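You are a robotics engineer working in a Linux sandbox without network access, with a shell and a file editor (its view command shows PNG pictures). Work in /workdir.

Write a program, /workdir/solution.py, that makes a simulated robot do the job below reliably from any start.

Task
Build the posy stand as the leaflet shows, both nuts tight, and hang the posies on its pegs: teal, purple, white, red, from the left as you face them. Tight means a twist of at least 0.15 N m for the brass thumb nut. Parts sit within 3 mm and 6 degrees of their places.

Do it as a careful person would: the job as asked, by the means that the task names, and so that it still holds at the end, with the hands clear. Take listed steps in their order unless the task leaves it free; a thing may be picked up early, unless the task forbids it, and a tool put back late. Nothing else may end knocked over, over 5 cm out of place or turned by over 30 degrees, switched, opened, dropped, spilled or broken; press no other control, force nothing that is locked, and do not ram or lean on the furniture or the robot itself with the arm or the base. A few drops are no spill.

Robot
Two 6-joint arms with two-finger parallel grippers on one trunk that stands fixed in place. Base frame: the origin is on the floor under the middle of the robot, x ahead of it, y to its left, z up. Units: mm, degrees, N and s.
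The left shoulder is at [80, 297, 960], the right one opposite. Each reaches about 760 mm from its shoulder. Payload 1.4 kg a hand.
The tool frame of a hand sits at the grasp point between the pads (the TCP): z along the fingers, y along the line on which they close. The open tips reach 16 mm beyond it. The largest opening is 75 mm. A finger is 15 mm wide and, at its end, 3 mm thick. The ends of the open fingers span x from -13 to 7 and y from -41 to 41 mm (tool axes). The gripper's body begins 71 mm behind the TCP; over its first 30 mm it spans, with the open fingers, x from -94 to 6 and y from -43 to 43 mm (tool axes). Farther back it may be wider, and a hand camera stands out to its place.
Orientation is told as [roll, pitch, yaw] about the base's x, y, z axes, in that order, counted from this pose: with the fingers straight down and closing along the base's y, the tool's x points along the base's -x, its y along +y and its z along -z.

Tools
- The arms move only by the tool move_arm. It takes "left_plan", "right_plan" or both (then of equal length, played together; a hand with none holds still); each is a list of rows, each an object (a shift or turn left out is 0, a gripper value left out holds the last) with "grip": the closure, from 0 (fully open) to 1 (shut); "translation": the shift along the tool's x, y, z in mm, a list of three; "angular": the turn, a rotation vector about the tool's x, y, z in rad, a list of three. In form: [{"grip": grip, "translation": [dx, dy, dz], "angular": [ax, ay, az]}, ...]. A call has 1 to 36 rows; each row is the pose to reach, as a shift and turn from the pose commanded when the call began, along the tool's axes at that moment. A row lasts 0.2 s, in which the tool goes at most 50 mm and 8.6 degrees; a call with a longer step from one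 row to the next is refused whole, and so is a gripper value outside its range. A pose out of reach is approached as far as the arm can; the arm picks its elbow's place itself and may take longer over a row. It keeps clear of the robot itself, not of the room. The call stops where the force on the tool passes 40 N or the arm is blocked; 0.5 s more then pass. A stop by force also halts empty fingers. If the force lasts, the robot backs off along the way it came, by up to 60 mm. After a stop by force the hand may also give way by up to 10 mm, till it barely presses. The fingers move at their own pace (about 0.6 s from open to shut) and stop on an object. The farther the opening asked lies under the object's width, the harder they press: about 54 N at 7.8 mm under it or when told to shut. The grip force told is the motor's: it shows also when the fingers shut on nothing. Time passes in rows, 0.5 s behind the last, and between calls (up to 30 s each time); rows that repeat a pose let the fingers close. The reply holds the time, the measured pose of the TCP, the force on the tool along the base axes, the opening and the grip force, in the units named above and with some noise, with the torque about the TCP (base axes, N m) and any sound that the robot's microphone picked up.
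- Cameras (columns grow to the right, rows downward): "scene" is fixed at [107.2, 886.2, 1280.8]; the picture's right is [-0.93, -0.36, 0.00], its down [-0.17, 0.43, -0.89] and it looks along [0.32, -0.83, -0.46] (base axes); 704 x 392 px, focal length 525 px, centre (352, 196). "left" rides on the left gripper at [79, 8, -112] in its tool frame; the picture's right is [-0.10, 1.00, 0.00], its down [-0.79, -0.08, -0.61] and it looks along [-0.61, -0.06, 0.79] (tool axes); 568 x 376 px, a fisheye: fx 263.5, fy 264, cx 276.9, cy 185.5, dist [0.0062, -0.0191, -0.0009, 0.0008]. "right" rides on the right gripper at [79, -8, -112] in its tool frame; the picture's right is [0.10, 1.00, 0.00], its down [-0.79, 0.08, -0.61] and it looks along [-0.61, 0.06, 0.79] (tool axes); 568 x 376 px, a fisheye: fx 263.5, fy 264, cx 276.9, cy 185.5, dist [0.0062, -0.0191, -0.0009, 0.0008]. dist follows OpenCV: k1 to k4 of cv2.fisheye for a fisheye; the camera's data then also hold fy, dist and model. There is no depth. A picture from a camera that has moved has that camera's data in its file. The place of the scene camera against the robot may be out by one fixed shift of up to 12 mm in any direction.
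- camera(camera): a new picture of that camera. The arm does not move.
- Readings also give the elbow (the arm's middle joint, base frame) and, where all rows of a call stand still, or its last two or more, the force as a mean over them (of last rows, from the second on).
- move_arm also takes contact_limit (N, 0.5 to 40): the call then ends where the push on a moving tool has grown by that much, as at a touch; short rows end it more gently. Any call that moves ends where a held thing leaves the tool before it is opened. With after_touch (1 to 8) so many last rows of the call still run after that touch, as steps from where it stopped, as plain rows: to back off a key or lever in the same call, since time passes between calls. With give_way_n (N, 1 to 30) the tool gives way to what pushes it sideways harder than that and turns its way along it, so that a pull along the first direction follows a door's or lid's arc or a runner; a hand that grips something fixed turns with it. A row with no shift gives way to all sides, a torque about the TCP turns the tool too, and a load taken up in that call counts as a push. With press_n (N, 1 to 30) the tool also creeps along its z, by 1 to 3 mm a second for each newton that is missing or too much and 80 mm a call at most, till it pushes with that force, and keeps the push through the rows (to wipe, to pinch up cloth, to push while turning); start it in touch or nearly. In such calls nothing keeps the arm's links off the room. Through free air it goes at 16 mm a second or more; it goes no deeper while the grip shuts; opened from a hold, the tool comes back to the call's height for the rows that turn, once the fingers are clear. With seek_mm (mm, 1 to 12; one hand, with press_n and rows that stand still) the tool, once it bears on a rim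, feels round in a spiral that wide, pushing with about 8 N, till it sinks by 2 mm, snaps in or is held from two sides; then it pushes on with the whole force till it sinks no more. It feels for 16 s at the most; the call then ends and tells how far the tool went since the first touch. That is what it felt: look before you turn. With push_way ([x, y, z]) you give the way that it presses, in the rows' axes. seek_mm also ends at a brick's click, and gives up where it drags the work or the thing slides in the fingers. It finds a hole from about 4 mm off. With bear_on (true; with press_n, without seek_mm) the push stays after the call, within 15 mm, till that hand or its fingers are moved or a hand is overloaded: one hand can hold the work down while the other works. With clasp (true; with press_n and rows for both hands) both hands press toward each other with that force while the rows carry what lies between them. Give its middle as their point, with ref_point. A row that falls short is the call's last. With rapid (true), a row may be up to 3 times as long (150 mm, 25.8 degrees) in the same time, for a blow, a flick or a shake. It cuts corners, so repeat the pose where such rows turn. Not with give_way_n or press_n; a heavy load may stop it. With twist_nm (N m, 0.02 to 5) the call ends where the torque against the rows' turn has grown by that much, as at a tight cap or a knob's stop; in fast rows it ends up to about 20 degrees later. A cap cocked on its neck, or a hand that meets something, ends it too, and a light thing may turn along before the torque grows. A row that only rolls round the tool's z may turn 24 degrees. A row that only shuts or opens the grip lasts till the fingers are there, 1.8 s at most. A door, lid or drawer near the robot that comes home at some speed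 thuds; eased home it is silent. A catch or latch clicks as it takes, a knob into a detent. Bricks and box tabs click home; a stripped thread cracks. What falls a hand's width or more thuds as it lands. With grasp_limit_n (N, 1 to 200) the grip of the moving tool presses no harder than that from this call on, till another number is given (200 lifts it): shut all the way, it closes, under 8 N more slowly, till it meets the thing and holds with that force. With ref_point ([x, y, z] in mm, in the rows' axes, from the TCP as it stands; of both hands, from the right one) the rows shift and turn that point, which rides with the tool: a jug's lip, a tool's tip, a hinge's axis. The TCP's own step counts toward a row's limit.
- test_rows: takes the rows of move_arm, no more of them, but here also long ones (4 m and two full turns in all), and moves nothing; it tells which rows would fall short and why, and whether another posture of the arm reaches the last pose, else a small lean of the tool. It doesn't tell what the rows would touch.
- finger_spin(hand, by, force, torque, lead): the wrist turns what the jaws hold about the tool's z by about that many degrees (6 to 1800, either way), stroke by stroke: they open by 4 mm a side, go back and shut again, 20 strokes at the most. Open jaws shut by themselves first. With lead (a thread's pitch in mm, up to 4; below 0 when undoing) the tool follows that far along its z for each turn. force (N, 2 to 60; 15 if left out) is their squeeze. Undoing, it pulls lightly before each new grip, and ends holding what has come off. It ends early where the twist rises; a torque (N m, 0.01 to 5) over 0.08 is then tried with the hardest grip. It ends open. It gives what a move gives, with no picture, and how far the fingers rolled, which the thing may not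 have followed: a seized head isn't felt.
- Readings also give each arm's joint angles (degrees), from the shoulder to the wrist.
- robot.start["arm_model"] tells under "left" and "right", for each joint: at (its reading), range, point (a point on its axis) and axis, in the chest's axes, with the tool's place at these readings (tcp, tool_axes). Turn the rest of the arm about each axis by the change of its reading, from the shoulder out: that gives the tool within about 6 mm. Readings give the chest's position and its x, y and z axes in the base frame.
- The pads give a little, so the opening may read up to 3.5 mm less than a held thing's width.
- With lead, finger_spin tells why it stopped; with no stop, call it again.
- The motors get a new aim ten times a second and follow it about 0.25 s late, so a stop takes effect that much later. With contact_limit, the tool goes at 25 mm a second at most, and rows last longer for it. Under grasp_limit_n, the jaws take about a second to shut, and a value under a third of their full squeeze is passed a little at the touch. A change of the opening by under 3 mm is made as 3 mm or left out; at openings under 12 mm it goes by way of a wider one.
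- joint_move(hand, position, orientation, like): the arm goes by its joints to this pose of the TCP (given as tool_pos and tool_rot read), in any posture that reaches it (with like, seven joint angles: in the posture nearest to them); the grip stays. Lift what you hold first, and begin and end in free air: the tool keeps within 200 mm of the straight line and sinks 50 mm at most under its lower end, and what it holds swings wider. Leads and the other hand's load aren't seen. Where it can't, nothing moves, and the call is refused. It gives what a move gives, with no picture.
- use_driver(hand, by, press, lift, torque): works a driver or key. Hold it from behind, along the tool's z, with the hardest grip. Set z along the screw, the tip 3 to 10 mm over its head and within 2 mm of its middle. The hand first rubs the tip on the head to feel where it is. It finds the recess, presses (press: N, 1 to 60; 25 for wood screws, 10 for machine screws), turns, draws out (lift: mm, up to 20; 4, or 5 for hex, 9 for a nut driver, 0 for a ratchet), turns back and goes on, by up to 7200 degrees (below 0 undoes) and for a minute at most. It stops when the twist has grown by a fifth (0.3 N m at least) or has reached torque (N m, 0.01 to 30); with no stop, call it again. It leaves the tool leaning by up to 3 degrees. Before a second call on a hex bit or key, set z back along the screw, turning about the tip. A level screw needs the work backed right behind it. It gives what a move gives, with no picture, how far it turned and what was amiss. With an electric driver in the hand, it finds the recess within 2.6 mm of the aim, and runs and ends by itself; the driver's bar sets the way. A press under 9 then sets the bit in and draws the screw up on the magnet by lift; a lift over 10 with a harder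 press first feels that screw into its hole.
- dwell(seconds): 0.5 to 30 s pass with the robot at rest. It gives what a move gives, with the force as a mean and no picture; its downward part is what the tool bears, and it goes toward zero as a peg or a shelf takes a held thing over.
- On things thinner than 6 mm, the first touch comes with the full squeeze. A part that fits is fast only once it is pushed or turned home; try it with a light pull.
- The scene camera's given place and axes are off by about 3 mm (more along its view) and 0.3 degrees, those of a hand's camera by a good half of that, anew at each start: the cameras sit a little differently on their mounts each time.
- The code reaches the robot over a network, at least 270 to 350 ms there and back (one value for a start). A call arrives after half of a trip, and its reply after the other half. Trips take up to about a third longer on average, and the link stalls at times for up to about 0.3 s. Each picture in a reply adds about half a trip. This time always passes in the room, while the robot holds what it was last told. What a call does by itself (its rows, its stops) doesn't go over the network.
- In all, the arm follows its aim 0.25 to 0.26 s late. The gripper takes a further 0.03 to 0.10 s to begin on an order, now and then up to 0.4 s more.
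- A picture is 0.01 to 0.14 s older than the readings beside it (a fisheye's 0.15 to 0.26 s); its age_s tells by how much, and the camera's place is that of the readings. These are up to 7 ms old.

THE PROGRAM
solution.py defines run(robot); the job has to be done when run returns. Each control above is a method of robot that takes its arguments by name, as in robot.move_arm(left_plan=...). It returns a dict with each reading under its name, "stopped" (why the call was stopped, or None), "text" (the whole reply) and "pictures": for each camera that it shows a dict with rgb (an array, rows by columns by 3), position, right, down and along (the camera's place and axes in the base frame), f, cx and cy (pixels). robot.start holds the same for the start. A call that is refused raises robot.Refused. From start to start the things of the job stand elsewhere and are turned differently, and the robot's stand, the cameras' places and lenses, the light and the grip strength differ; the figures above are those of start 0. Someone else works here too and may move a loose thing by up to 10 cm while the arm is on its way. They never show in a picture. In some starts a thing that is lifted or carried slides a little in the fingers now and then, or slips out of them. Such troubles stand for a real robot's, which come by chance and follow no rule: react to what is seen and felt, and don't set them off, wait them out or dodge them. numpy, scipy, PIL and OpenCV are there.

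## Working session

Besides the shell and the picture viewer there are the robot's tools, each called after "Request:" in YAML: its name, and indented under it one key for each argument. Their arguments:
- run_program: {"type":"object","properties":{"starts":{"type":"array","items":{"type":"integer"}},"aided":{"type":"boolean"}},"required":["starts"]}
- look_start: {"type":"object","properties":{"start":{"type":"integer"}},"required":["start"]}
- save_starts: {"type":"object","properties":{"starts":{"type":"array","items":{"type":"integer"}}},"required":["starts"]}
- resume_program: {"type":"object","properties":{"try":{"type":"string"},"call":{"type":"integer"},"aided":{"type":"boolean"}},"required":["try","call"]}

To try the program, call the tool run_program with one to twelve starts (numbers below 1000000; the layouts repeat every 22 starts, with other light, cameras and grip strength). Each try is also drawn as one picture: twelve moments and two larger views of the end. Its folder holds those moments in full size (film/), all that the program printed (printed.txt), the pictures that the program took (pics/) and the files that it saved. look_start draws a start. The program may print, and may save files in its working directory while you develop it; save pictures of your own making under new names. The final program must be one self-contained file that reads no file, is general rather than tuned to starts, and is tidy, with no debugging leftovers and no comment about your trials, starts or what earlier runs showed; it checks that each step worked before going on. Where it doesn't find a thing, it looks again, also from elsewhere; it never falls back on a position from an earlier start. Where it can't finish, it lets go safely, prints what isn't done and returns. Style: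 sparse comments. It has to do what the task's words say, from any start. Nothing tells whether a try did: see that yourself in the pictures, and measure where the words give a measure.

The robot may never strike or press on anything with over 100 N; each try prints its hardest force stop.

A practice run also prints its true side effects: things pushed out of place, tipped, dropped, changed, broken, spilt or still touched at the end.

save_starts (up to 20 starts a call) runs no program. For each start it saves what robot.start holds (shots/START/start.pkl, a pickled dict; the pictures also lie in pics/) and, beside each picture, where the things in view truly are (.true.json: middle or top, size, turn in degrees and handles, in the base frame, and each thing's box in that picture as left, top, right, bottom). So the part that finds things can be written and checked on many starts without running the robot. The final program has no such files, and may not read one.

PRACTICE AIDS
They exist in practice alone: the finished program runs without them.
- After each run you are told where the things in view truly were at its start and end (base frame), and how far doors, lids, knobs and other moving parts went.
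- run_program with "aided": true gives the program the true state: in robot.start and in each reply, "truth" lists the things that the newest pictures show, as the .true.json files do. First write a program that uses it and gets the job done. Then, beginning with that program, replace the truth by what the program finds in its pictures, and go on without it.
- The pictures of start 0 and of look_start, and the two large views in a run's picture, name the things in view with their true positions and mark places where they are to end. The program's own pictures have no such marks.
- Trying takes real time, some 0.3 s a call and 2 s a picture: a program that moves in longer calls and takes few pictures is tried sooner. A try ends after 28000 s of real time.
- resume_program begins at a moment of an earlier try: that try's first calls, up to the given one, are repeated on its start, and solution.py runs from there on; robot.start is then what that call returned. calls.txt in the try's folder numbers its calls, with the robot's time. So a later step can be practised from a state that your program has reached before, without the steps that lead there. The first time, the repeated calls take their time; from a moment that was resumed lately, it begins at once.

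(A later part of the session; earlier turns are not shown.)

Request:
run_program:
  starts: [0]
  aided: true

```text
start 0: the program ran to its end; ended at 12 s after 8 calls; force stops 0; side effects: none; picture: runs/004_start0/film.png
truly, at the start (base frame, mm): stand base middle [591.0, 94.0, 753.0], turned -112.0 degrees; square post middle [564.0, 312.0, 751.0], turned -92.0 degrees; square post middle [567.0, 411.0, 751.0], turned -85.0 degrees; peg rail middle [374.0, 285.0, 751.0], turned 84.0 degrees; teal posy middle [512.0, -221.0, 751.0], turned -103.0 degrees; purple posy middle [355.0, -191.0, 751.0], turned -90.0 degrees; white posy middle [301.0, -83.0, 751.0], turned -87.0 degrees; red posy middle [593.0, -115.0, 751.0], turned -93.0 degrees; brass thumb nut middle [248.0, 217.0, 747.0], turned 11.0 degrees; brass thumb nut middle [333.0, 9.0, 747.0], turned -55.0 degrees; red berry cluster middle [522.0, 567.0, 766.0], turned 169.0 degrees; teal succulent middle [600.0, 567.0, 765.0], turned -117.0 degrees
truly, at the end (base frame, mm): stand base middle [591.0, 94.0, 753.0], turned -112.0 degrees; square post middle [564.0, 312.0, 751.0], turned -92.0 degrees; square post middle [567.0, 411.0, 751.0], turned -85.0 degrees; peg rail middle [374.0, 285.0, 751.0], turned 84.0 degrees; teal posy middle [512.0, -221.0, 751.0], turned -103.0 degrees; purple posy middle [355.0, -191.0, 751.0], turned -90.0 degrees; white posy middle [301.0, -83.0, 751.0], turned -87.0 degrees; red posy middle [593.0, -115.0, 751.0], turned -93.0 degrees; brass thumb nut middle [248.0, 217.0, 747.0], turned 11.0 degrees; brass thumb nut middle [333.0, 9.0, 747.0], turned -55.0 degrees; red berry cluster middle [522.0, 567.0, 766.0], turned 169.0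 degrees
2.0]}, {'name': 'teal posy', 'centre': [5
0.2856781482696533
{'stopped': 'the jaws are shut, and hold nothing', 'text': None, 't': 11.8, 'left_tool_pos': [361.7, 242.9, 1019.4], 'left_tool_rot': [0.1, -0.5, 0.1], 'left_contact_force': [0.0, 0.1, -0.4], 'left_mean force': [-0.56, 0.24, -0.47], 'left_ft_torque': [-0.02, 0.01, -0.01], 'left_gripper_width': 38.0, 'left_grasp_force': 0.1, 'left_joint angles': [9.5, 17.9, 0.0, 74.8, 86.9, 90.2, 9.5], 'left_elbow': [159.9, 283.1, 1210.9], 'right_tool_pos': [349.4, -149.9, 949.8], 'right_tool_rot': [0.1, -19.8, 20.0], 'right_contact_force': [0.0, -1.1, 0.2], 'right_mean force': [0.13, 0.06, 0.31], 'right_ft_torque': [-0.01, -0.01, -0.01], 'right_gripper_width': 0.0, 'right_grasp_force': 28.7, 'right_joint angles': [27.7, 3.5, 0.0, 107.6, 49.2, 92.5, 7.2], 'right_elbow': [91.9, -283.1, 1222.9], 'chest position': [0.1, 0.1, 960.0], 'chest axes': [[1.0, 0.0, 0.0], [0.0, 1.0, 0.0], [0.0, 0.0, 1.0]], 'fingers rolled': 0.0, 'strokes': 0, 'truth': None, 'pictures': None}
TEXT t: 11.8
left_tool_pos: [361.7, 242.9, 1019.4]
left_tool_rot: [0.1, -0.5, 0.1]
left_contact_force: [0.0, 0.1, -0.4]
left_mean force: [-0.56, 0.24, -0.47]
left_ft_torque: [-0.02, 0.01, -0.01]
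left_gripper_width: 38.0
left_grasp_force: 0.1
left_joint angles: [9.5, 17.9, 0.0, 74.8, 86.9, 90.2, 9.5]
left_elbow: [159.9, 283.1, 1210.9]
right_tool_pos: [349.4, -149.9, 949.8]
right_tool_rot: [0.1, -19.8, 20.0]
right_contact_force: [0.0, -1.1, 0.2]
right_mean force: [0.13, 0.06, 0.31]
right_ft_torque: [-0.01, -0.01, -0.01]
right_gripper_width: 0.0
right_grasp_force: 28.7
right_joint angles: [27.7, 3.5, 0.0, 107.6, 49.2, 92.5, 7.2]
right_elbow: [91.9, -283.1, 1222.9]
chest position: [0.1, 0.1, 960.0]
chest axes: [[1.0, 0.0, 0.0], [0.0, 1.0, 0.0], [0.0, 0.0, 1.0]]
fingers rolled: 0.0
strokes: 0
stopped: the jaws are shut, and hold nothing
PICS {}
TRUTH [{'name': 'stand base', 'centre': [591.0, 94.0, 753.0], 'size': [320.0, 90.0, 26.0], 'yaw': -112.0, 'tilt': 0, 'foot_top_z': [740.0, 766.0]}, {'name': 'square post', 'centre': [564.0, 312.0, 751.0], 'size': [22.0, 22.0, 229.0], 'yaw': -92.0, 'tilt': 90, 'foot_top_z': [740.0, 762.0]}, {'name': 'square post', 'centre': [567.0, 411.0, 751.0], 'size': [22.0, 22.0, 229.0], 'yaw': -85.0, 'tilt': 90, 'foot_top_z': [740.0, 762.0]}, {'name': 'peg rail', 'centre': [374.0, 285.0, 751.0], 'size': [304.0, 56.0, 22.0], 'yaw': 84.0, 'tilt': 0, 'foot_top_z': [740.0, 762.0]}, {'name': 'teal posy', 'centre': [5
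0.7649269104003906
```

```bash
cd /workdir; ls -R runs/004_start0 | head -40; cat runs/004_start0/calls.txt; grep -v '^left_\|^right_\|^chest\|^TRUTH' runs/004_start0/printed.txt | cut -c1-900
```

```text
runs/004_start0:
calls.txt
film
film.png
pics
printed.txt
solution.py

runs/004_start0/film:
00_0s.png
01_0s.png
02_6s.png
03_6s.png
04_6s.png
05_6s.png
06_12s.png
07_12s.png
08_12s.png
09_12s.png
10_12s.png
11_12s.png

runs/004_start0/pics:
000_left.json
000_left.png
000_right.json
000_right.png
000_scene.json
000_scene.png
002_left.json
002_left.png
1 1.7 s move_arm
2 2.0 s camera
3 2.6 s test_rows
4 4.2 s joint_move
5 6.0 s dwell
6 7.4 s move_arm
7 8.6 s move_arm
8 11.8 s finger_spin
/workdir/runs/004_start0 3.13.15 (main, Aug  5 2026, 12:25:43) [GCC 15.3.0] ['Refused', 'start']
{'stopped': None, 'text': None, 't': 1.7, 'left_tool_pos': [361.1, 243.2, 1018.7], 'left_tool_rot': [0.2, -0.4, 0.1], 'left_contact_force': [-1.3, 0.0, -1.0], 'left_ft_torque': [0.02, -0.01, -0.01], 'left_gripper_width': 74.9, 'left_grasp_force': 0.1, 'left_joint angles': [9.4, 17.8, 0.0, 75.0, 86.9, 90.2, 9.5], 'left_elbow': [158.9, 283.0, 1211.1], 'right_tool_pos': [287.5, -422.1, 965.2], 'right_tool_rot': [-0.6, 0.0, -0.1], 'right_contact_force': [-0.2, -1.4, 0.0], 'right_ft_torque': [-0.01, 0.02, -0.03], 'right_gripper_width': 74.9, 'right_grasp_force': 0.1, 'right_joint angles': [-23.9, 5.4, 0.0, 102.3, 72.1, 90.6, -23.8], 'right_elbow': [101.0, -318.0, 1223.0], "left joints allow a turn about the tool's z of": [130.0, -110.0], 'chest position': [0.1, 0.1, 960.0], 'chest axes': [[1.0, 0.0, 0.0], [0.0, 1.0, 0.0], [0.0, 0.0, 1.0]], 'truth': None, 'pictures': None}
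TEXT t: 1.7
left joints allow a turn about the tool's z of: [130.0, -110.0]
PICS {}
0.47436022758483887
{'stopped': None, 'text': None, 'taken': '', 'truth': None, 'pictures': None}
TEXT taken
PICS {'left': ['position', 'right', 'down', 'along', 'f', 'cx', 'cy', 'fy', 'dist', 'model', 'age_s', 'rgb']}
0.6238808631896973
{'stopped': None, 'text': None, 'left hand would fall short': 'row 1 (row 1: joint 4 at its end (1 is at the shoulder); short by 488.0 mm and 0.0 degrees; no clear posture reaches the last pose from here)', 'truth': None, 'pictures': None}
TEXT left hand would fall short: row 1 (row 1: joint 4 at its end (1 is at the shoulder); short by 488.0 mm and 0.0 degrees; no clear posture reaches the last pose from here)
PICS {}
0.20290327072143555
{'stopped': None, 'text': None, 't': 4.2, 'left_tool_pos': [361.5, 243.1, 1019.0], 'left_tool_rot': [0.2, -0.4, 0.1], 'left_contact_force': [-1.9, 0.6, -0.2], 'left_ft_torque': [0.0, -0.01, -0.02], 'left_gripper_width': 74.9, 'left_grasp_force': 0.1, 'left_joint angles': [9.5, 17.9, 0.0, 74.8, 86.9, 90.2, 9.5], 'left_elbow': [159.9, 283.1, 1210.9], 'right_tool_pos': [351.7, -149.6, 949.8], 'right_tool_rot': [0.1, -20.0, 19.9], 'right_contact_force': [3.1, 1.3, 1.0], 'right_ft_torque': [-0.03, 0.04, 0.0], 'right_gripper_width': 74.9, 'right_grasp_force': 0.0, 'right_joint angles': [27.6, 3.8, 0.0, 107.3, 49.0, 92.5, 7.2], 'right_elbow': [92.9, -282.9, 1222.9], 'chest position': [0.1, 0.1, 960.0], 'chest axes': [[1.0, 0.0, 0.0], [0.0, 1.0, 0.0], [0.0, 0.0, 1.0]], 'truth': None, 'pictures': None}
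TEXT t: 4.2
PICS {}
0.4226851463317871
{'stopped': None, 'text': None, 't': 6.0, 'left_tool_pos': [361.5, 243.1, 1019.0], 'left_tool_rot': [0.2, -0.4, 0.1], 'left_contact_force': [-1.4, 0.4, -0.7], 'left_mean force': [-0.89, 0.33, -0.49], 'left_ft_torque': [-0.02, 0.01, -0.04], 'left_gripper_width': 74.9, 'left_grasp_force': 0.1, 'left_joint angles': [9.4, 17.9, 0.0, 74.8, 86.9, 90.2, 9.5], 'left_elbow': [159.9, 283.1, 1210.9], 'right_tool_pos': [350.8, -149.1, 949.6], 'right_tool_rot': [0.2, -19.9, 20.0], 'right_contact_force': [0.9, -0.2, 0.5], 'right_mean force': [0.94, 0.35, -0.05], 'right_ft_torque': [-0.01, 0.01, 0.01], 'right_gripper_width': 74.9, 'right_grasp_force': 0.0, 'right_joint angles': [27.7, 3.7, 0.0, 107.6, 49.0, 92.4, 7.2], 'right_elbow': [92.9, -282.9, 1222.9], 'chest position': [0.1, 0.1, 960.0], 'chest axes': [[1.0, 0.0, 0.0], [0.0, 1.0, 0.0], [0.0, 0.0, 1.0]], 'truth': None, 'pictures': None}
TEXT t: 6.0
PICS {}
0.37803053855895996
{'stopped': None, 'text': None, 't': 7.4, 'left_tool_pos': [361.5, 243.0, 1019.0], 'left_tool_rot': [0.2, -0.4, 0.1], 'left_contact_force': [-1.2, 0.3, -0.3], 'left_mean force': [-1.05, 0.3, -0.3], 'left_ft_torque': [-0.03, -0.02, 0.0], 'left_gripper_width': 74.9, 'left_grasp_force': 0.1, 'left_joint angles': [9.5, 17.9, 0.0, 74.8, 86.9, 90.2, 9.5], 'left_elbow': [159.9, 283.1, 1210.9], 'right_tool_pos': [349.9, -149.9, 949.1], 'right_tool_rot': [0.1, -19.7, 20.1], 'right_contact_force': [0.0, 0.3, -0.9], 'right_mean force': [0.05, 0.04, -0.35], 'right_ft_torque': [-0.02, -0.03, 0.01], 'right_gripper_width': 0.0, 'right_grasp_force': 41.7, 'right_joint angles': [27.7, 3.7, 0.0, 107.6, 49.2, 92.4, 7.1], 'right_elbow': [92.9, -282.9, 1222.9], "right joints allow a turn about the tool's z of": [110.0, -130.0], 'chest position':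 [0.1, 0.1, 960.0], 'chest axes': [[1.0, 0.0, 0.0], [0.0, 1.0, 0
TEXT t: 7.4
right joints allow a turn about the tool's z of: [110.0, -130.0]
PICS {}
0.47023510932922363
{'stopped': None, 'text': None, 't': 8.6, 'left_tool_pos': [361.7, 243.0, 1019.4], 'left_tool_rot': [0.1, -0.5, 0.1], 'left_contact_force': [-2.0, 0.2, 0.0], 'left_mean force': [-0.16, 0.34, 0.06], 'left_ft_torque': [0.03, 0.02, 0.0], 'left_gripper_width': 38.0, 'left_grasp_force': 0.0, 'left_joint angles': [9.5, 17.9, 0.0, 74.8, 86.9, 90.2, 9.5], 'left_elbow': [159.9, 283.1, 1210.9], 'right_tool_pos': [349.9, -149.7, 949.3], 'right_tool_rot': [0.1, -20.0, 20.1], 'right_contact_force': [0.9, -0.3, 0.2], 'right_mean force': [1.02, 0.43, 0.22], 'right_ft_torque': [-0.01, -0.02, -0.03], 'right_gripper_width': 22.1, 'right_grasp_force': 0.0, 'right_joint angles': [27.7, 3.5, 0.0, 107.8, 48.9, 92.4, 7.2], 'right_elbow': [92.0, -283.0, 1224.0], "left joints allow a turn about the tool's z of": [130.0, -110.0], "right joints allow a turn about the tool's z of": [110.0, -130.0], 'chest position'
TEXT t: 8.6
left joints allow a turn about the tool's z of: [130.0, -110.0]
right joints allow a turn about the tool's z of: [110.0, -130.0]
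PICS {}
0.2856781482696533
{'stopped': 'the jaws are shut, and hold nothing', 'text': None, 't': 11.8, 'left_tool_pos': [361.7, 242.9, 1019.4], 'left_tool_rot': [0.1, -0.5, 0.1], 'left_contact_force': [0.0, 0.1, -0.4], 'left_mean force': [-0.56, 0.24, -0.47], 'left_ft_torque': [-0.02, 0.01, -0.01], 'left_gripper_width': 38.0, 'left_grasp_force': 0.1, 'left_joint angles': [9.5, 17.9, 0.0, 74.8, 86.9, 90.2, 9.5], 'left_elbow': [159.9, 283.1, 1210.9], 'right_tool_pos': [349.4, -149.9, 949.8], 'right_tool_rot': [0.1, -19.8, 20.0], 'right_contact_force': [0.0, -1.1, 0.2], 'right_mean force': [0.13, 0.06, 0.31], 'right_ft_torque': [-0.01, -0.01, -0.01], 'right_gripper_width': 0.0, 'right_grasp_force': 28.7, 'right_joint angles': [27.7, 3.5, 0.0, 107.6, 49.2, 92.5, 7.2], 'right_elbow': [91.9, -283.1, 1222.9], 'chest position': [0.1, 0.1, 960.0], 'chest axes': [[1.0, 0.0, 0.0], [0.0, 1.0, 0.0], [0.0, 0.0, 1.0]], 'fingers 
TEXT t: 11.8
fingers rolled: 0.0
strokes: 0
stopped: the jaws are shut, and hold nothing
PICS {}
0.7649269104003906
```

```bash
cd /workdir; cat > dev/geo.py <<'EOF'
import numpy as np, cv2
DOWN = np.diag([-1.0, 1.0, -1.0])
def rot(v):
    return cv2.Rodrigues(np.asarray(v, float))[0]
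def rotvec(R):
    from scipy.spatial.transform import Rotation
    return Rotation.from_matrix(R).as_rotvec()
def rx(d): return rot([np.radians(d),0,0])
def ry(d): return rot([0,np.radians(d),0])
def rz(d): return rot([0,0,np.radians(d)])
def pose(R=None,p=(0,0,0)):
    T=np.eye(4)
    if R is not None: T[:3,:3]=R
    T[:3,3]=p
    return T
def inv(T):
    return pose(T[:3,:3].T,-T[:3,:3].T@T[:3,3])
def app(T,P): return np.asarray(P,float)@T[:3,:3].T+T[:3,3]
def tool_R(roll,pitch,yaw): return rz(yaw)@ry(pitch)@rx(roll)@DOWN
def rpy(R):
    M=R@DOWN
    return np.degrees([np.arctan2(M[2,1],M[2,2]),np.arcsin(np.clip(-M[2,0],-1,1)),np.arctan2(M[1,0],M[0,0])])
class Chain:
    def __init__(s,m,chest=(0,0,960)):
        k=[0,1,3,4,5,6]
        s.at=np.radians(np.array(m['at'])[k]); s.lim=np.radians(np.array(m['range'])[k])
        s.pt=np.array(m['point'])[k]+chest; s.ax=np.array(m['axis'])[k]; s.ax/=np.linalg.norm(s.ax,axis=1)[:,None]
        U,_,Vt=np.linalg.svd(np.array(m['tool_axes']).T)
        s.T0=pose(U@Vt,np.array(m['tcp'])+chest)
    def fk(s,q,full=False):
        T=np.eye(4); pts=[];axs=[]
        for i in range(6):
            pts.append(app(T,s.pt[i])); axs.append(T[:3,:3]@s.ax[i])
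            R=rot(s.ax[i]*(q[i]-s.at[i])); T=T@pose(R,s.pt[i]-R@s.pt[i])
        T=T@s.T0
        return (T,np.array(pts),np.array(axs)) if full else T
    def ik(s,T,q=None,margin=0.03):
        q=s.at.copy() if q is None else q.copy()
        for _ in range(60):
            F,p,a=s.fk(q,True)
            e=np.r_[T[:3,3]-F[:3,3],200*rotvec(T[:3,:3]@F[:3,:3].T)]
            if np.abs(e).max()<0.05: break
            J=np.r_[np.cross(a,F[:3,3]-p).T,200*a.T]
            d=np.linalg.solve(J.T@J+100*np.eye(6),J.T@e)
            q=np.clip(q+d*min(1,0.4/np.abs(d).max()),s.lim[:,0]+margin,s.lim[:,1]-margin)
        return q,np.linalg.norm(e)
def q6(a): return np.radians(np.array(a)[[0,1,3,4,5,6]])
def cam_pose(p):
    U,_,Vt=np.linalg.svd(np.array([p['right'],p['down'],p['along']]).T)
    return pose(U@Vt,p['position'])
EOF
cat > dev/t1.py <<'EOF'
import sys; sys.path.insert(0,'/workdir/dev')
from geo import *
import pickle
np.set_printoptions(precision=3,suppress=True,linewidth=150)
for i in (0,1,2,3):
  s=pickle.load(open(f'/workdir/shots/{i}/start.pkl','rb'))
  for h in ('left','right'):
    c=Chain(s['arm_model'][h])
    T=c.fk(q6(s[h+'_joint angles']))
    C=cam_pose(s['pictures'][h])
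    X=inv(pose(c.T0[:3,:3],c.T0[:3,3]))@C
    p=s['pictures'][h]
    print(i,h,X[:3,3],np.degrees(rotvec(X[:3,:3])),p['f'],p['fy'],p['cx'],p['cy'],p['dist'],s['pictures']['scene']['f'])
s=pickle.load(open(f'/workdir/shots/0/start.pkl','rb'))
c=Chain(s['arm_model']['right'])
T=c.fk(q6([27.7, 3.5, 0.0, 107.6, 49.2, 92.5, 7.2])); print(T[:3,3],rpy(T[:3,:3]))
print(c.fk(np.radians([0,0,90,0,90,0]),True))
c=Chain(s['arm_model']['left'])
print(c.fk(np.radians([0,0,90,0,90,0]),True))
for pitch in (45,30,15,0,-15,-30,-45,-60,-75,-90):
    row=[]
    for z in (750,800,850,900,950,1000,1050):
        ok=[r for r in range(100,800,10) if c.ik(pose(tool_R(0,pitch,0),[60+r,300,z]))[1]<0.5]
        row.append(f'{z}:{min(ok)}-{max(ok)}' if ok else f'{z}:none')
    print(pitch,*row)
EOF
python3 dev/t1.py
```

```text
0 left [  78.747    8.115 -112.382] [-28.472 -31.476  91.695] 263.5 264.0 276.9 185.5 [ 0.006 -0.019 -0.001  0.001] 525.4
0 right [  78.051   -7.048 -111.857] [-30.587 -27.819  81.04 ] 263.5 264.0 276.9 185.5 [ 0.006 -0.019 -0.001  0.001] 525.4
1 left [  79.492    7.688 -112.364] [-28.414 -31.431  91.698] 263.5 264.0 276.9 185.5 [ 0.006 -0.019 -0.001  0.001] 538.5
1 right [  79.682   -7.618 -112.023] [-30.547 -27.782  81.038] 263.5 264.0 276.9 185.5 [ 0.006 -0.019 -0.001  0.001] 538.5
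2 left [  78.798    8.54  -112.34 ] [-28.482 -31.413  91.715] 263.5 264.0 276.9 185.5 [ 0.006 -0.019 -0.001  0.001] 538.5
2 right [  78.366   -6.765 -111.772] [-30.586 -27.756  81.016] 263.5 264.0 276.9 185.5 [ 0.006 -0.019 -0.001  0.001] 538.5
3 left [  79.397    7.59  -112.379] [-28.362 -31.481  91.746] 263.5 264.0 276.9 185.5 [ 0.006 -0.019 -0.001  0.001] 531.3
3 right [  79.877   -7.428 -111.954] [-30.486 -27.807  81.067] 263.5 264.0 276.9 185.5 [ 0.006 -0.019 -0.001  0.001] 531.3
[ 349.671 -149.905  950.246] [  0.091 -19.855  20.055]
(array([[   0.   ,   -0.   ,    1.   ,  565.274],
       [  -0.   ,    1.   ,    0.   , -300.017],
       [  -1.   ,   -0.   ,    0.   , 1240.007],
       [   0.   ,    0.   ,    0.   ,    1.   ]]), array([[  60.   , -300.   ,  919.1  ],
       [  80.012, -299.988,  960.   ],
       [  80.022, -299.93 , 1223.968],
       [ 324.975, -299.957, 1283.95 ],
       [ 398.962, -299.973, 1323.535],
       [ 434.278, -299.991, 1284.043]]), array([[ 0.,  0.,  1.],
       [-0.,  1.,  0.],
       [-0.,  1., -0.],
       [-0.,  1., -0.],
       [ 0., -0., -1.],
       [ 1.,  0.,  0.]]))
(array([[  -0.   ,   -0.   ,    1.   ,  565.205],
       [  -0.   ,    1.   ,    0.   ,  300.014],
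       [  -1.   ,   -0.   ,   -0.   , 1240.   ],
       [   0.   ,    0.   ,    0.   ,    1.   ]]), array([[  60.   ,  300.   ,  919.1  ],
       [  79.974,  299.969,  960.   ],
       [  80.009,  299.939, 1224.003],
       [ 324.974,  300.015, 1283.996],
       [ 398.906,  300.021, 1323.487],
       [ 434.275,  300.051, 1284.012]]), array([[ 0.,  0., -1.],
       [-0.,  1.,  0.],
       [-0.,  1., -0.],
       [-0.,  1., -0.],
       [ 0.,  0.,  1.],
       [-1., -0.,  0.]]))
45 750:100-270 800:100-250 850:100-220 900:100-160 950:none 1000:none 1050:none
30 750:100-350 800:100-330 850:100-300 900:100-250 950:100-130 1000:none 1050:none
15 750:100-420 800:100-410 850:100-390 900:100-350 950:100-290 1000:none 1050:none
0 750:100-490 800:100-480 850:100-470 900:100-450 950:100-410 1000:110-340 1050:none
-15 750:130-550 800:100-540 850:100-530 900:100-520 950:100-490 1000:100-460 1050:140-400
-30 750:200-610 800:170-610 850:100-600 900:100-590 950:100-560 1000:100-540 1050:100-500
-45 750:260-670 800:250-670 850:140-660 900:120-650 950:100-630 1000:100-610 1050:100-580
-60 750:330-720 800:300-720 850:290-720 900:190-710 950:160-700 1000:120-680 1050:100-650
-75 750:480-740 800:430-750 850:350-750 900:330-750 950:220-740 1000:200-730 1050:160-710
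-90 750:590-740 800:570-760 850:540-770 900:480-770 950:350-770 1000:300-770 1050:230-750
```

```bash
cd /workdir; cat > dev/rb.py <<'EOF'
import numpy as np, cv2, pickle
from geo import *
class Rec:
    def __init__(s,robot):
        s.r=robot; s.last=dict(robot.start); s.shots=[]
        s.ch={h:Chain(robot.start['arm_model'][h]) for h in ('left','right')}
    def call(s,name,**k):
        try: r=getattr(s.r,name)(**k)
        except s.r.Refused as e:
            print('REFUSED',name,e); return None
        if 'left_tool_pos' in r: s.last=r
        if r.get('stopped'): print('stopped',name,r['stopped'])
        return r
    def T(s,h): return pose(tool_R(*s.last[h+'_tool_rot']),s.last[h+'_tool_pos'])
    def jm(s,h,p,o): return s.call('joint_move',hand=h,position=[float(x) for x in p],orientation=[float(x) for x in o])
    def shot(s,cam,tag=''):
        r=s.call('camera',camera=cam)
        d=dict(r['pictures'][cam]); d['cam']=cam; d['tag']=tag; d['truth']=r.get('truth')
        d['read']={k:v for k,v in s.last.items() if k not in('pictures','truth','text')}
        s.shots.append(d); return d
    def save(s,n='shots.pkl'):
        pickle.dump({'start':s.r.start,'shots':s.shots},open(n,'wb'))
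    def rows(s,h,T,step=25,astep=6,grip=None,n=None):
        D=inv(s.T(h))@T; v=rotvec(D[:3,:3]); t=D[:3,3]
        n=n or max(1,int(np.ceil(max(np.linalg.norm(t)/step,np.degrees(np.linalg.norm(v))/astep))))
        n=min(n,36)
        rows=[{'translation':list(map(float,t*k/n)),'angular':list(map(float,v*k/n))} for k in range(1,n+1)]
        if grip is not None:
            for r in rows: r['grip']=grip
        return rows
    def go(s,h,p,o,step=25,grip=None,**k):
        T=pose(tool_R(*o) if len(np.shape(o))==1 else o,p)
        return s.call('move_arm',**{h+'_plan':s.rows(h,T,step,grip=grip)},**k)
    def grip(s,h,g,**k): return s.call('move_arm',**{h+'_plan':[{'grip':g}]},**k)
    def st(s,h,tag=''):
        l=s.last; print(tag,h,l['t'],l[h+'_tool_pos'],l[h+'_tool_rot'],'F',l[h+'_contact_force'],'M',l[h+'_ft_torque'],'w',l[h+'_gripper_width'],l[h+'_grasp_force'])
EOF
cat > solution.py <<'EOF'
import sys; sys.path.insert(0,'/workdir/dev')
from rb import *
def run(robot):
    R=Rec(robot)
    def v(h,p,o,tag):
        if R.jm(h,p,o) is None: return
        R.call('dwell',seconds=0.5); R.st(h,tag); R.shot(h,tag)
    v('left',[400,285,800],[0,0,0],'rail')
    v('left',[400,380,790],[0,0,0],'railend')
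    v('left',[330,330,800],[0,0,80],'railside')
    v('left',[420,200,850],[0,0,0],'hi')
    v('left',[280,217,790],[0,0,0],'nut')
    v('left',[490,312,800],[0,0,0],'tenon')
    v('left',[540,360,860],[0,0,0],'posts')
    v('left',[690,312,800],[0,-45,0],'stud')
    v('left',[650,312,800],[0,-30,50],'stud2')
    v('left',[650,220,820],[0,-30,-20],'socket')
    v('left',[520,220,850],[0,0,-20],'socket')
    v('left',[360,243,960],[0,0,0],'home')
    v('right',[420,-190,820],[0,0,0],'purple')
    v('right',[440,-190,785],[0,0,0],'purple')
    v('right',[360,-83,800],[0,0,0],'white')
    v('right',[370,-83,800],[0,0,80],'white')
    v('right',[560,-221,800],[0,-15,0],'teal')
    v('right',[600,-115,820],[0,-30,10],'red')
    v('right',[520,-30,830],[0,-15,20],'base')
    v('right',[400,0,900],[0,-15,30],'base')
    R.save()
EOF
```

```text
(no output)
```

Request:
run_program:
  starts: [0]
  aided: true

```text
start 0: the program ran to its end; ended at 57 s after 56 calls; force stops 0; side effects: none; picture: runs/005_start0/film.png
truly, at the start (base frame, mm): stand base middle [591.0, 94.0, 753.0], turned -112.0 degrees; square post middle [564.0, 312.0, 751.0], turned -92.0 degrees; square post middle [567.0, 411.0, 751.0], turned -85.0 degrees; peg rail middle [374.0, 285.0, 751.0], turned 84.0 degrees; teal posy middle [512.0, -221.0, 751.0], turned -103.0 degrees; purple posy middle [355.0, -191.0, 751.0], turned -90.0 degrees; white posy middle [301.0, -83.0, 751.0], turned -87.0 degrees; red posy middle [593.0, -115.0, 751.0], turned -93.0 degrees; brass thumb nut middle [248.0, 217.0, 747.0], turned 11.0 degrees; brass thumb nut middle [333.0, 9.0, 747.0], turned -55.0 degrees; red berry cluster middle [522.0, 567.0, 766.0], turned 169.0 degrees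; teal succulent middle [600.0, 567.0, 765.0], turned -117.0 degrees
truly, at the end (base frame, mm): stand base middle [591.0, 94.0, 753.0], turned -112.0 degrees; square post middle [564.0, 312.0, 751.0], turned -92.0 degrees; square post middle [567.0, 411.0, 751.0], turned -85.0 degrees; peg rail middle [374.0, 285.0, 751.0], turned 84.0 degrees; teal posy middle [512.0, -221.0, 751.0], turned -103.0 degrees; purple posy middle [355.0, -191.0, 751.0], turned -90.0 degrees; white posy middle [301.0, -83.0, 751.0], turned -87.0 degrees; red posy middle [593.0, -115.0, 751.0], turned -93.0 degrees; brass thumb nut middle [244.0, 155.0, 747.0], turned 10.0 degrees; brass thumb nut middle [333.0, 9.0, 747.0], turned -55.0 degrees; red berry cluster middle [522.0, 567.0, 766.0], turned 169.0 degrees; posy stand leaflet middle [828.0, 84.0, 873.0], turned -94.0 degrees; teal succulent middle [600.0, 567.0, 765.0], turned -117.0 degrees
rail left 2.4 [396.7, 285.7, 793.7] [0.3, 1.0, 0.0] F [1.1, -0.7, -1.2] M [-0.01, -0.01, 0.03] w 74.9 0.0
railend left 5.4 [400.8, 382.4, 791.6] [0.6, -0.3, 0.2] F [-0.6, -0.9, 0.1] M [0.02, 0.0, 0.01] w 74.9 0.0
railside left 8.6 [329.2, 329.3, 799.3] [0.4, 0.1, 80.0] F [-0.2, 0.0, -0.6] M [-0.03, -0.03, 0.0] w 74.9 0.0
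hi left 11.9 [419.6, 198.8, 851.1] [-0.3, 0.0, 0.2] F [-1.1, -0.4, 0.6] M [-0.02, 0.01, -0.01] w 74.9 0.0
nut left 15.1 [280.1, 216.9, 789.1] [-0.2, 0.5, 0.2] F [1.6, -0.7, -0.2] M [-0.01, 0.03, 0.0] w 74.9 0.2
tenon left 18.6 [490.3, 312.5, 801.7] [0.1, -0.3, 0.0] F [-2.9, 0.1, -0.7] M [-0.01, -0.03, 0.01] w 74.9 0.1
REFUSED joint_move it found no way there; nothing moved
stud left 22.0 [690.9, 313.0, 802.6] [0.2, -45.3, 0.1] F [0.2, 0.8, -0.5] M [-0.05, 0.04, 0.01] w 74.9 0.1
REFUSED joint_move it found no way there; nothing moved
socket left 25.3 [646.2, 218.9, 816.5] [-0.1, -29.5, -20.1] F [-4.5, 0.9, -0.1] M [0.02, 0.02, 0.0] w 74.9 0.2
socket left 28.3 [520.2, 220.5, 849.2] [0.0, 0.0, -20.0] F [-0.5, 0.1, -0.4] M [-0.04, 0.01, -0.01] w 74.9 0.1
home left 31.7 [360.2, 242.5, 962.1] [0.1, -0.1, -0.1] F [1.4, 0.4, 1.6] M [0.03, 0.04, 0.0] w 74.9 0.2
purple right 34.9 [419.1, -186.7, 819.7] [0.1, -0.2, 0.7] F [-1.2, 0.4, -0.4] M [-0.02, 0.02, 0.04] w 74.9 0.0
purple right 37.7 [438.3, -189.4, 786.2] [0.0, 0.1, 0.1] F [-0.6, 0.7, 0.5] M [0.01, 0.01, -0.01] w 74.9 0.0
white right 40.6 [358.9, -79.8, 798.6] [0.3, 0.2, 0.6] F [1.2, 0.4, 0.6] M [0.02, 0.03, -0.01] w 74.9 0.0
white right 43.8 [371.1, -83.1, 801.7] [-0.2, -0.2, 79.7] F [-0.5, 0.5, 0.0] M [-0.02, 0.05, 0.0] w 74.9 0.1
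teal right 47.0 [560.3, -223.3, 801.6] [0.2, -15.1, -0.2] F [-2.7, -1.0, -0.9] M [0.04, 0.02, 0.01] w 74.9 0.0
red right 49.9 [598.8, -110.1, 821.7] [0.4, -30.1, 10.4] F [-0.3, 1.0, 0.3] M [0.02, 0.01, 0.01] w 74.9 0.1
base right 52.9 [517.6, -26.8, 830.5] [0.2, -15.1, 20.3] F [-1.6, 0.7, 0.4] M [0.01, -0.01, 0.01] w 74.9 0.1
base right 56.1 [399.8, 1.6, 897.1] [0.2, -14.6, 30.3] F [0.8, 0.3, -0.5] M [0.01, -0.01, -0.01] w 74.9 0.0
```

```bash
cd /workdir; cat > dev/sheet.py <<'EOF'
import sys,pickle,cv2,numpy as np
def sheet(ims,cols,out,scale=1):
    h=max(i.shape[0] for i in ims); w=max(i.shape[1] for i in ims)
    rows=(len(ims)+cols-1)//cols
    S=np.zeros((rows*h,cols*w,3),np.uint8)
    for k,i in enumerate(ims): S[k//cols*h:k//cols*h+i.shape[0],k%cols*w:k%cols*w+i.shape[1]]=i
    if scale!=1: S=cv2.resize(S,None,fx=scale,fy=scale,interpolation=cv2.INTER_CUBIC if scale>1 else cv2.INTER_AREA)
    cv2.imwrite(out,S)
if __name__=='__main__':
    d=pickle.load(open(sys.argv[1]+'/shots.pkl','rb'))['shots']
    idx=eval(sys.argv[2]); ims=[]
    for i in idx:
        im=d[i]['rgb'][:,:,::-1].copy(); cv2.putText(im,f"{i} {d[i]['cam']} {d[i]['tag']}",(5,im.shape[0]-8),0,0.6,(0,255,255),1); ims.append(im)
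    sheet(ims,int(sys.argv[3]),'/workdir/view/a.png',float(sys.argv[4]) if len(sys.argv)>4 else 1)
EOF
python3 dev/sheet.py runs/005_start0 "[0,1,2,3,4,5,6,7,8,11,12,13]" 3
```

```text
(no output)
```

View /workdir/view/a.png

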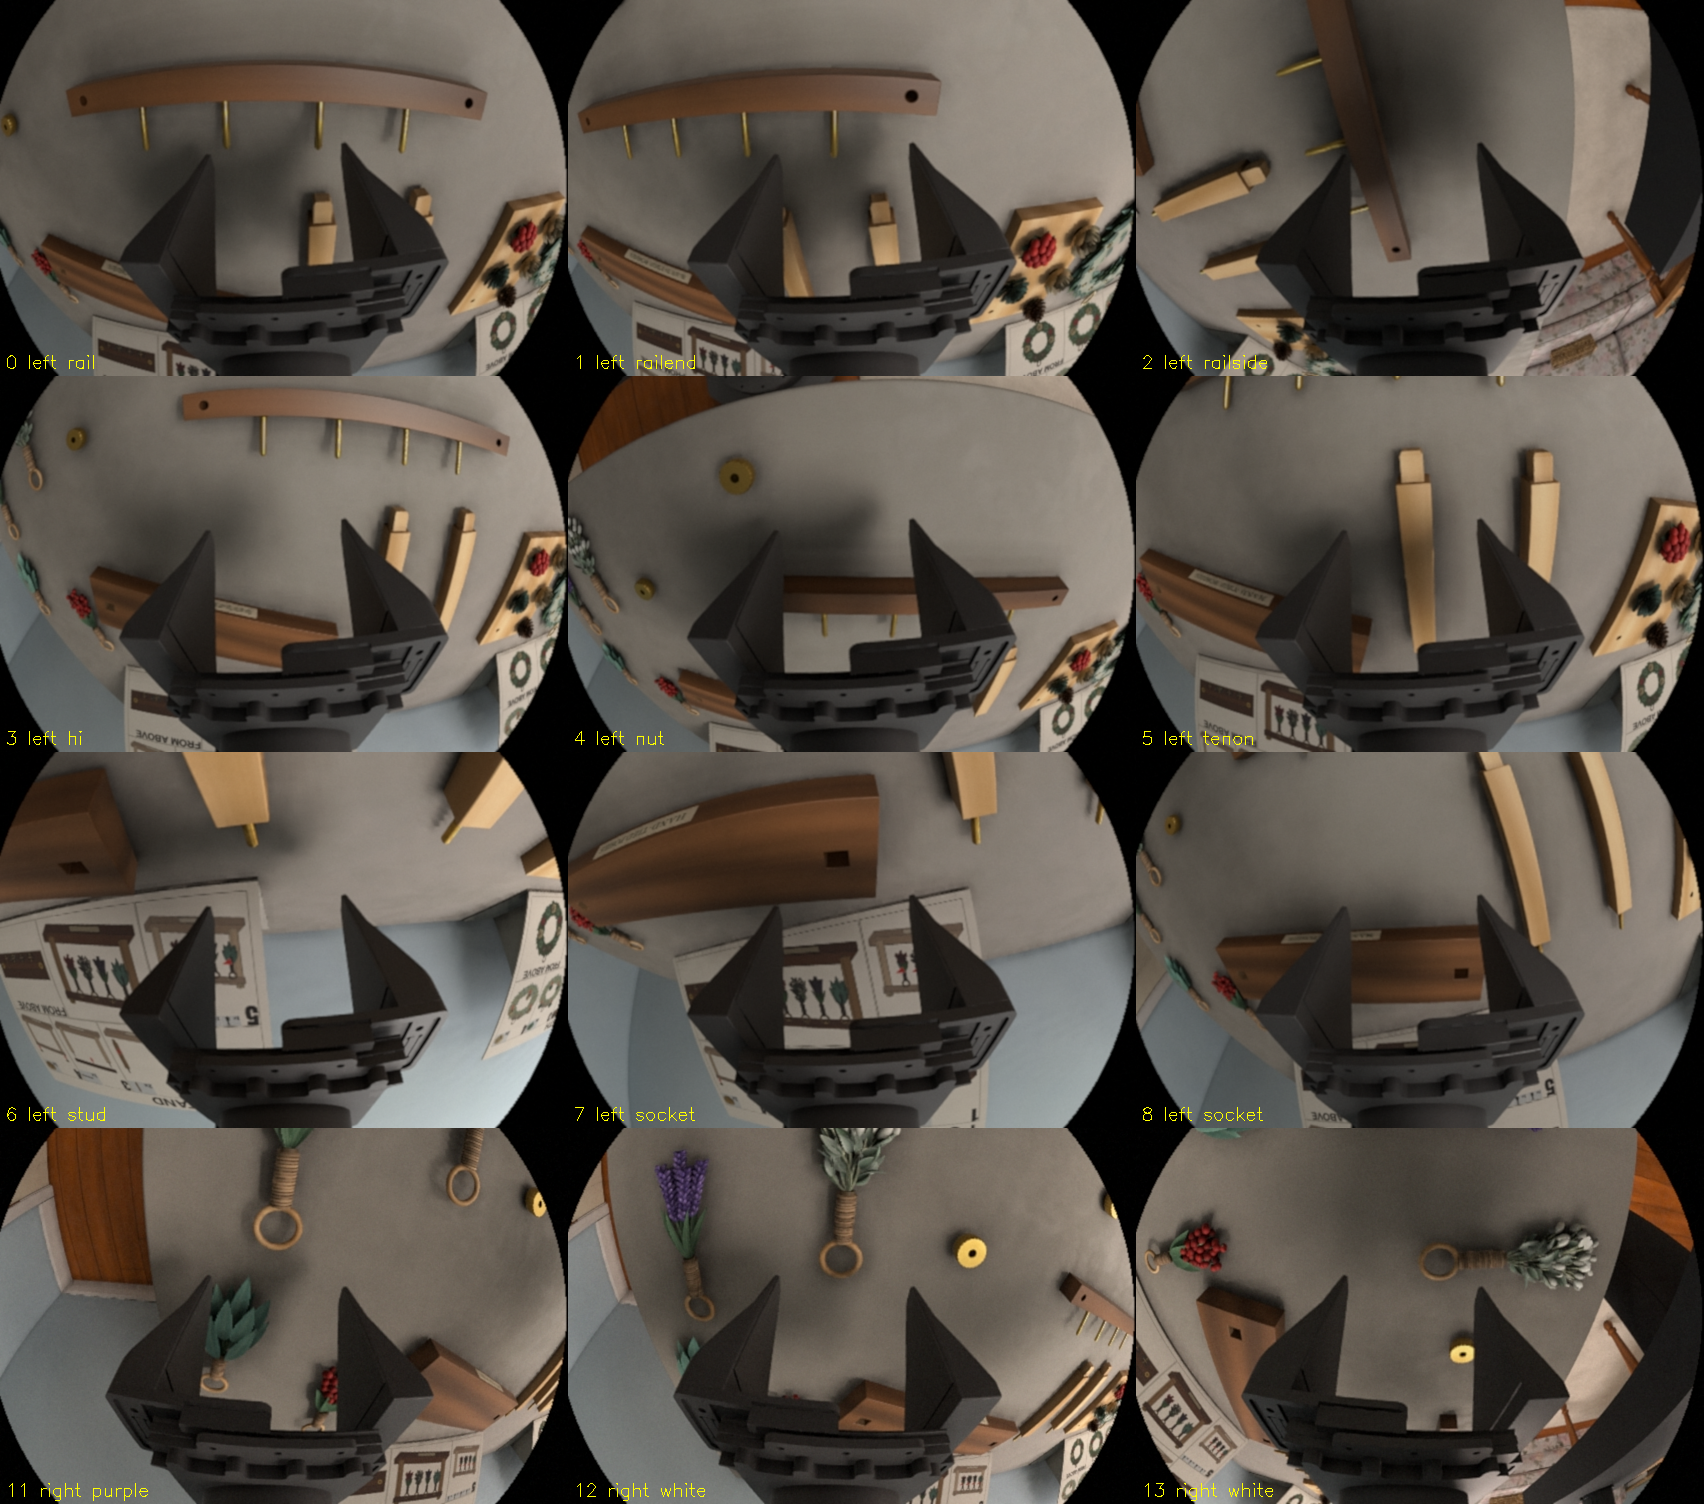

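```bash
cd /workdir; cat > dev/cam.py <<'EOF'
from geo import *
class Lens:
    def __init__(s,p):
        s.f=np.array([p['f'],p.get('fy',p['f'])]); s.c=np.array([p['cx'],p['cy']]); s.k=p.get('dist') if p.get('model')=='fisheye' else None
    def proj(s,P):
        P=np.asarray(P,float)
        if s.k is None: return P[...,:2]/np.maximum(P[...,2:],1e-3)*s.f+s.c
        r=np.maximum(np.hypot(P[...,0],P[...,1]),1e-9); t=np.arctan2(r,P[...,2]); u=np.minimum(t,1.5)**2
        d=t*(1+u*(s.k[0]+u*(s.k[1]+u*(s.k[2]+u*s.k[3]))))
        return P[...,:2]*(d/r)[...,None]*s.f+s.c
    def ray(s,uv):
        m=(np.asarray(uv,float)-s.c)/s.f
        if s.k is None:
            v=np.concatenate([m,np.ones_like(m[...,:1])],-1); return v/np.linalg.norm(v,axis=-1,keepdims=True)
        d=np.maximum(np.linalg.norm(m,axis=-1),1e-9); t=d.copy()
        for _ in range(8):
            u=np.minimum(t,1.5)**2; t=d/(1+u*(s.k[0]+u*(s.k[1]+u*(s.k[2]+u*s.k[3]))))
        return np.concatenate([m*(np.sin(t)/d)[...,None],np.cos(t)[...,None]],-1)
def box_edges(lo,hi):
    E=[]
    for a in range(3):
        b,c=(a+1)%3,(a+2)%3
        for sb in (0,1):
            for sc in (0,1):
                p=np.array(lo,float); p[b]=(lo,hi)[sb][b]; p[c]=(lo,hi)[sc][c]; q=p.copy(); q[a]=hi[a]
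                E.append((p,q,np.eye(3)[b]*(2*sb-1),np.eye(3)[c]*(2*sc-1)))
    return E
def truth_pose(t):
    R=rz(t['yaw'])@rx(t['tilt'])
    return pose(R,t['centre'])
def draw_box(im,lens,C,T,size,col,sc=1):
    s=np.array(size)/2; X=inv(C)@T; eye=inv(X)[:3,3]
    for p,q,n1,n2 in box_edges(-s,s):
        if (eye-p)@n1>0 or (eye-p)@n2>0:
            P=app(X,np.linspace(p,q,20))
            if P[:,2].min()<5: continue
            cv2.polylines(im,[np.int32(((lens.proj(P)+0.5)*sc-0.5)*16)],False,col,1,cv2.LINE_AA,4)
EOF
cat > dev/t2.py <<'EOF'
import sys; sys.path.insert(0,'/workdir/dev')
from cam import *
from sheet import sheet
import pickle
d=pickle.load(open('/workdir/runs/005_start0/shots.pkl','rb'))['shots']
ims=[]
for i in [0,2,5,7,9,12,14,16,17]:
    s=d[i]; im=s['rgb'][:,:,::-1].copy()
    for t in s['truth']: draw_box(im,Lens(s),cam_pose(s),truth_pose(t),t['size'],(0,255,0))
    ims.append(im)
sheet(ims,3,'/workdir/view/a.png')
print([t for t in d[6]['truth'] if 'leaf' in t['name']])
EOF
python3 dev/t2.py
```

```text
[{'name': 'posy stand leaflet', 'centre': [828.0, 84.0, 873.0], 'size': [420.0, 193.0, 265.0], 'yaw': -94.0, 'tilt': 0, 'foot_top_z': [740.0, 1005.0]}]
```

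View /workdir/view/a.png

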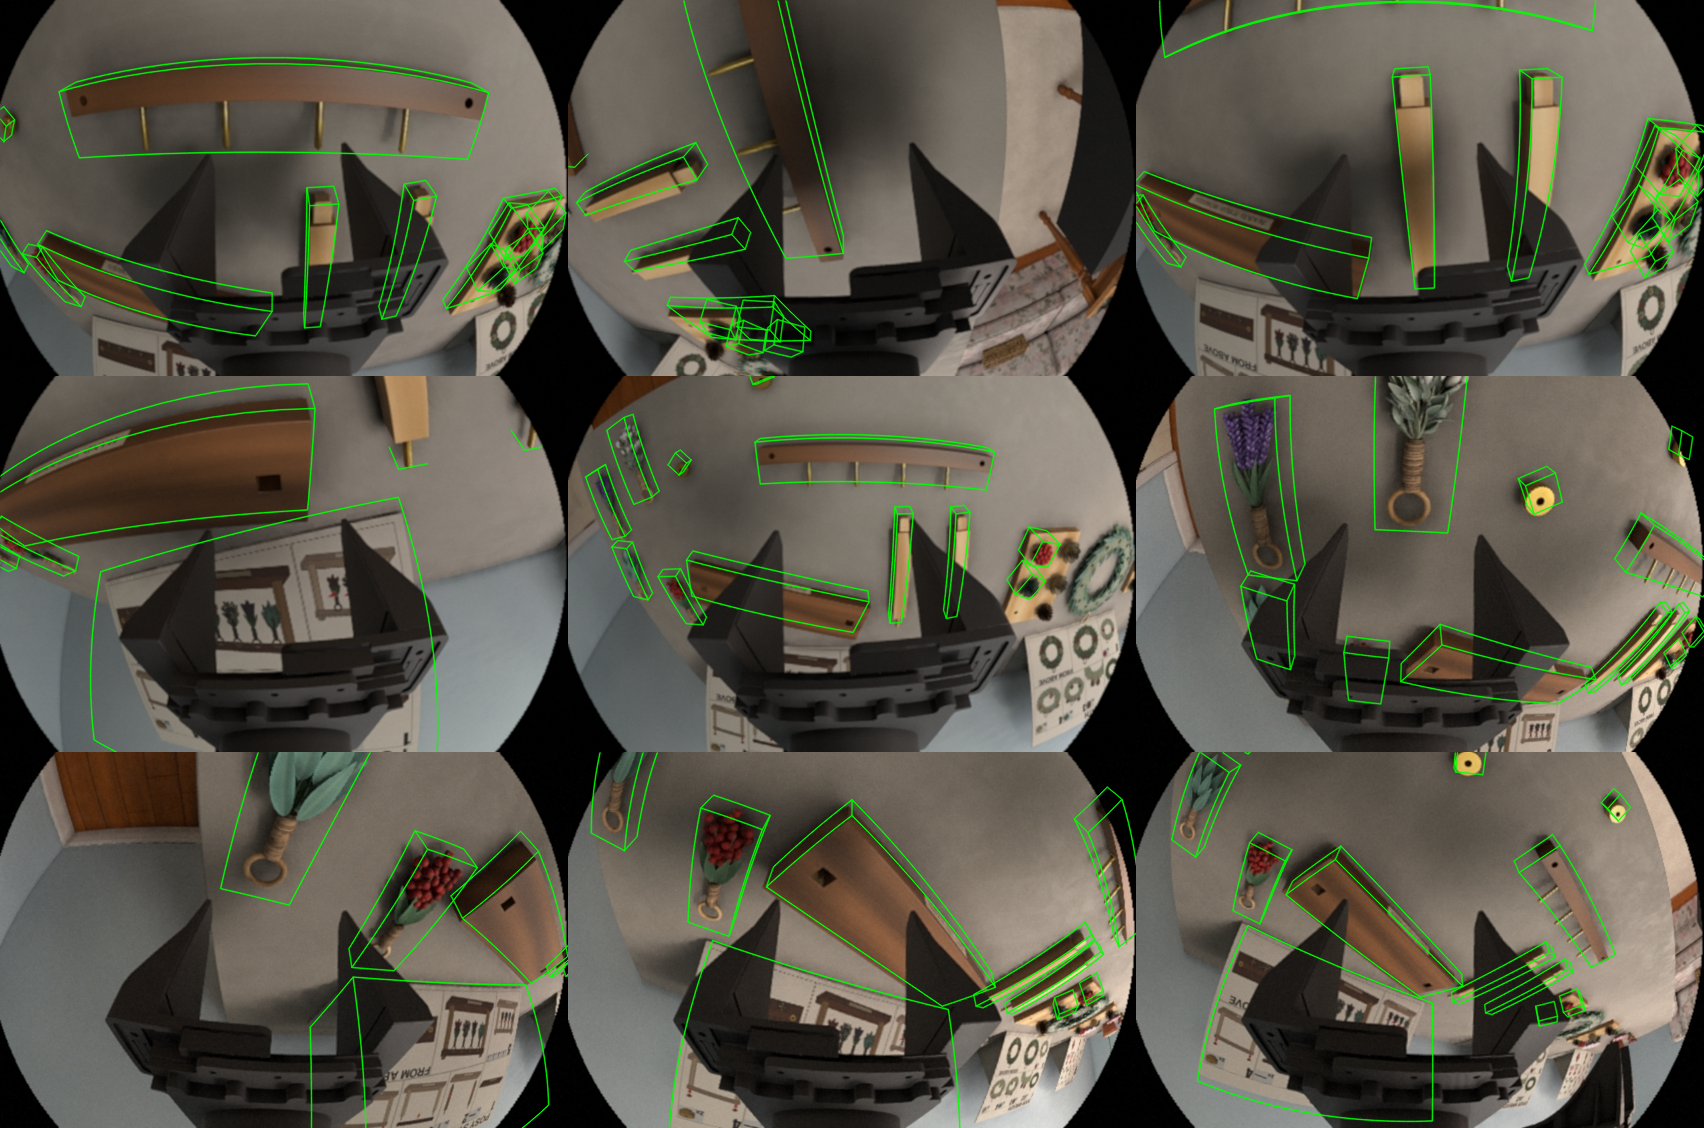

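```bash
cd /workdir; cat > dev/t3.py <<'EOF'
import sys; sys.path.insert(0,'/workdir/dev')
from cam import *
from sheet import sheet
import pickle
d=pickle.load(open('/workdir/runs/005_start0/shots.pkl','rb'))['shots']
ims=[]
for i,(u,v) in [(1,(315,105)),(2,(170,80)),(5,(280,100)),(7,(270,100)),(7,(410,60)),(6,(240,60)),(4,(170,100)),(11,(280,70)),(13,(330,135)),(12,(400,125)),(16,(260,120)),(14,(270,90))]:
    im=d[i]['rgb'][:,:,::-1]
    c=cv2.getRectSubPix(im,(110,110),(u,v)); ims.append(cv2.resize(c,None,fx=4,fy=4,interpolation=cv2.INTER_CUBIC))
sheet(ims,4,'/workdir/view/a.png')
EOF
python3 dev/t3.py
```

```text
(no output)
```

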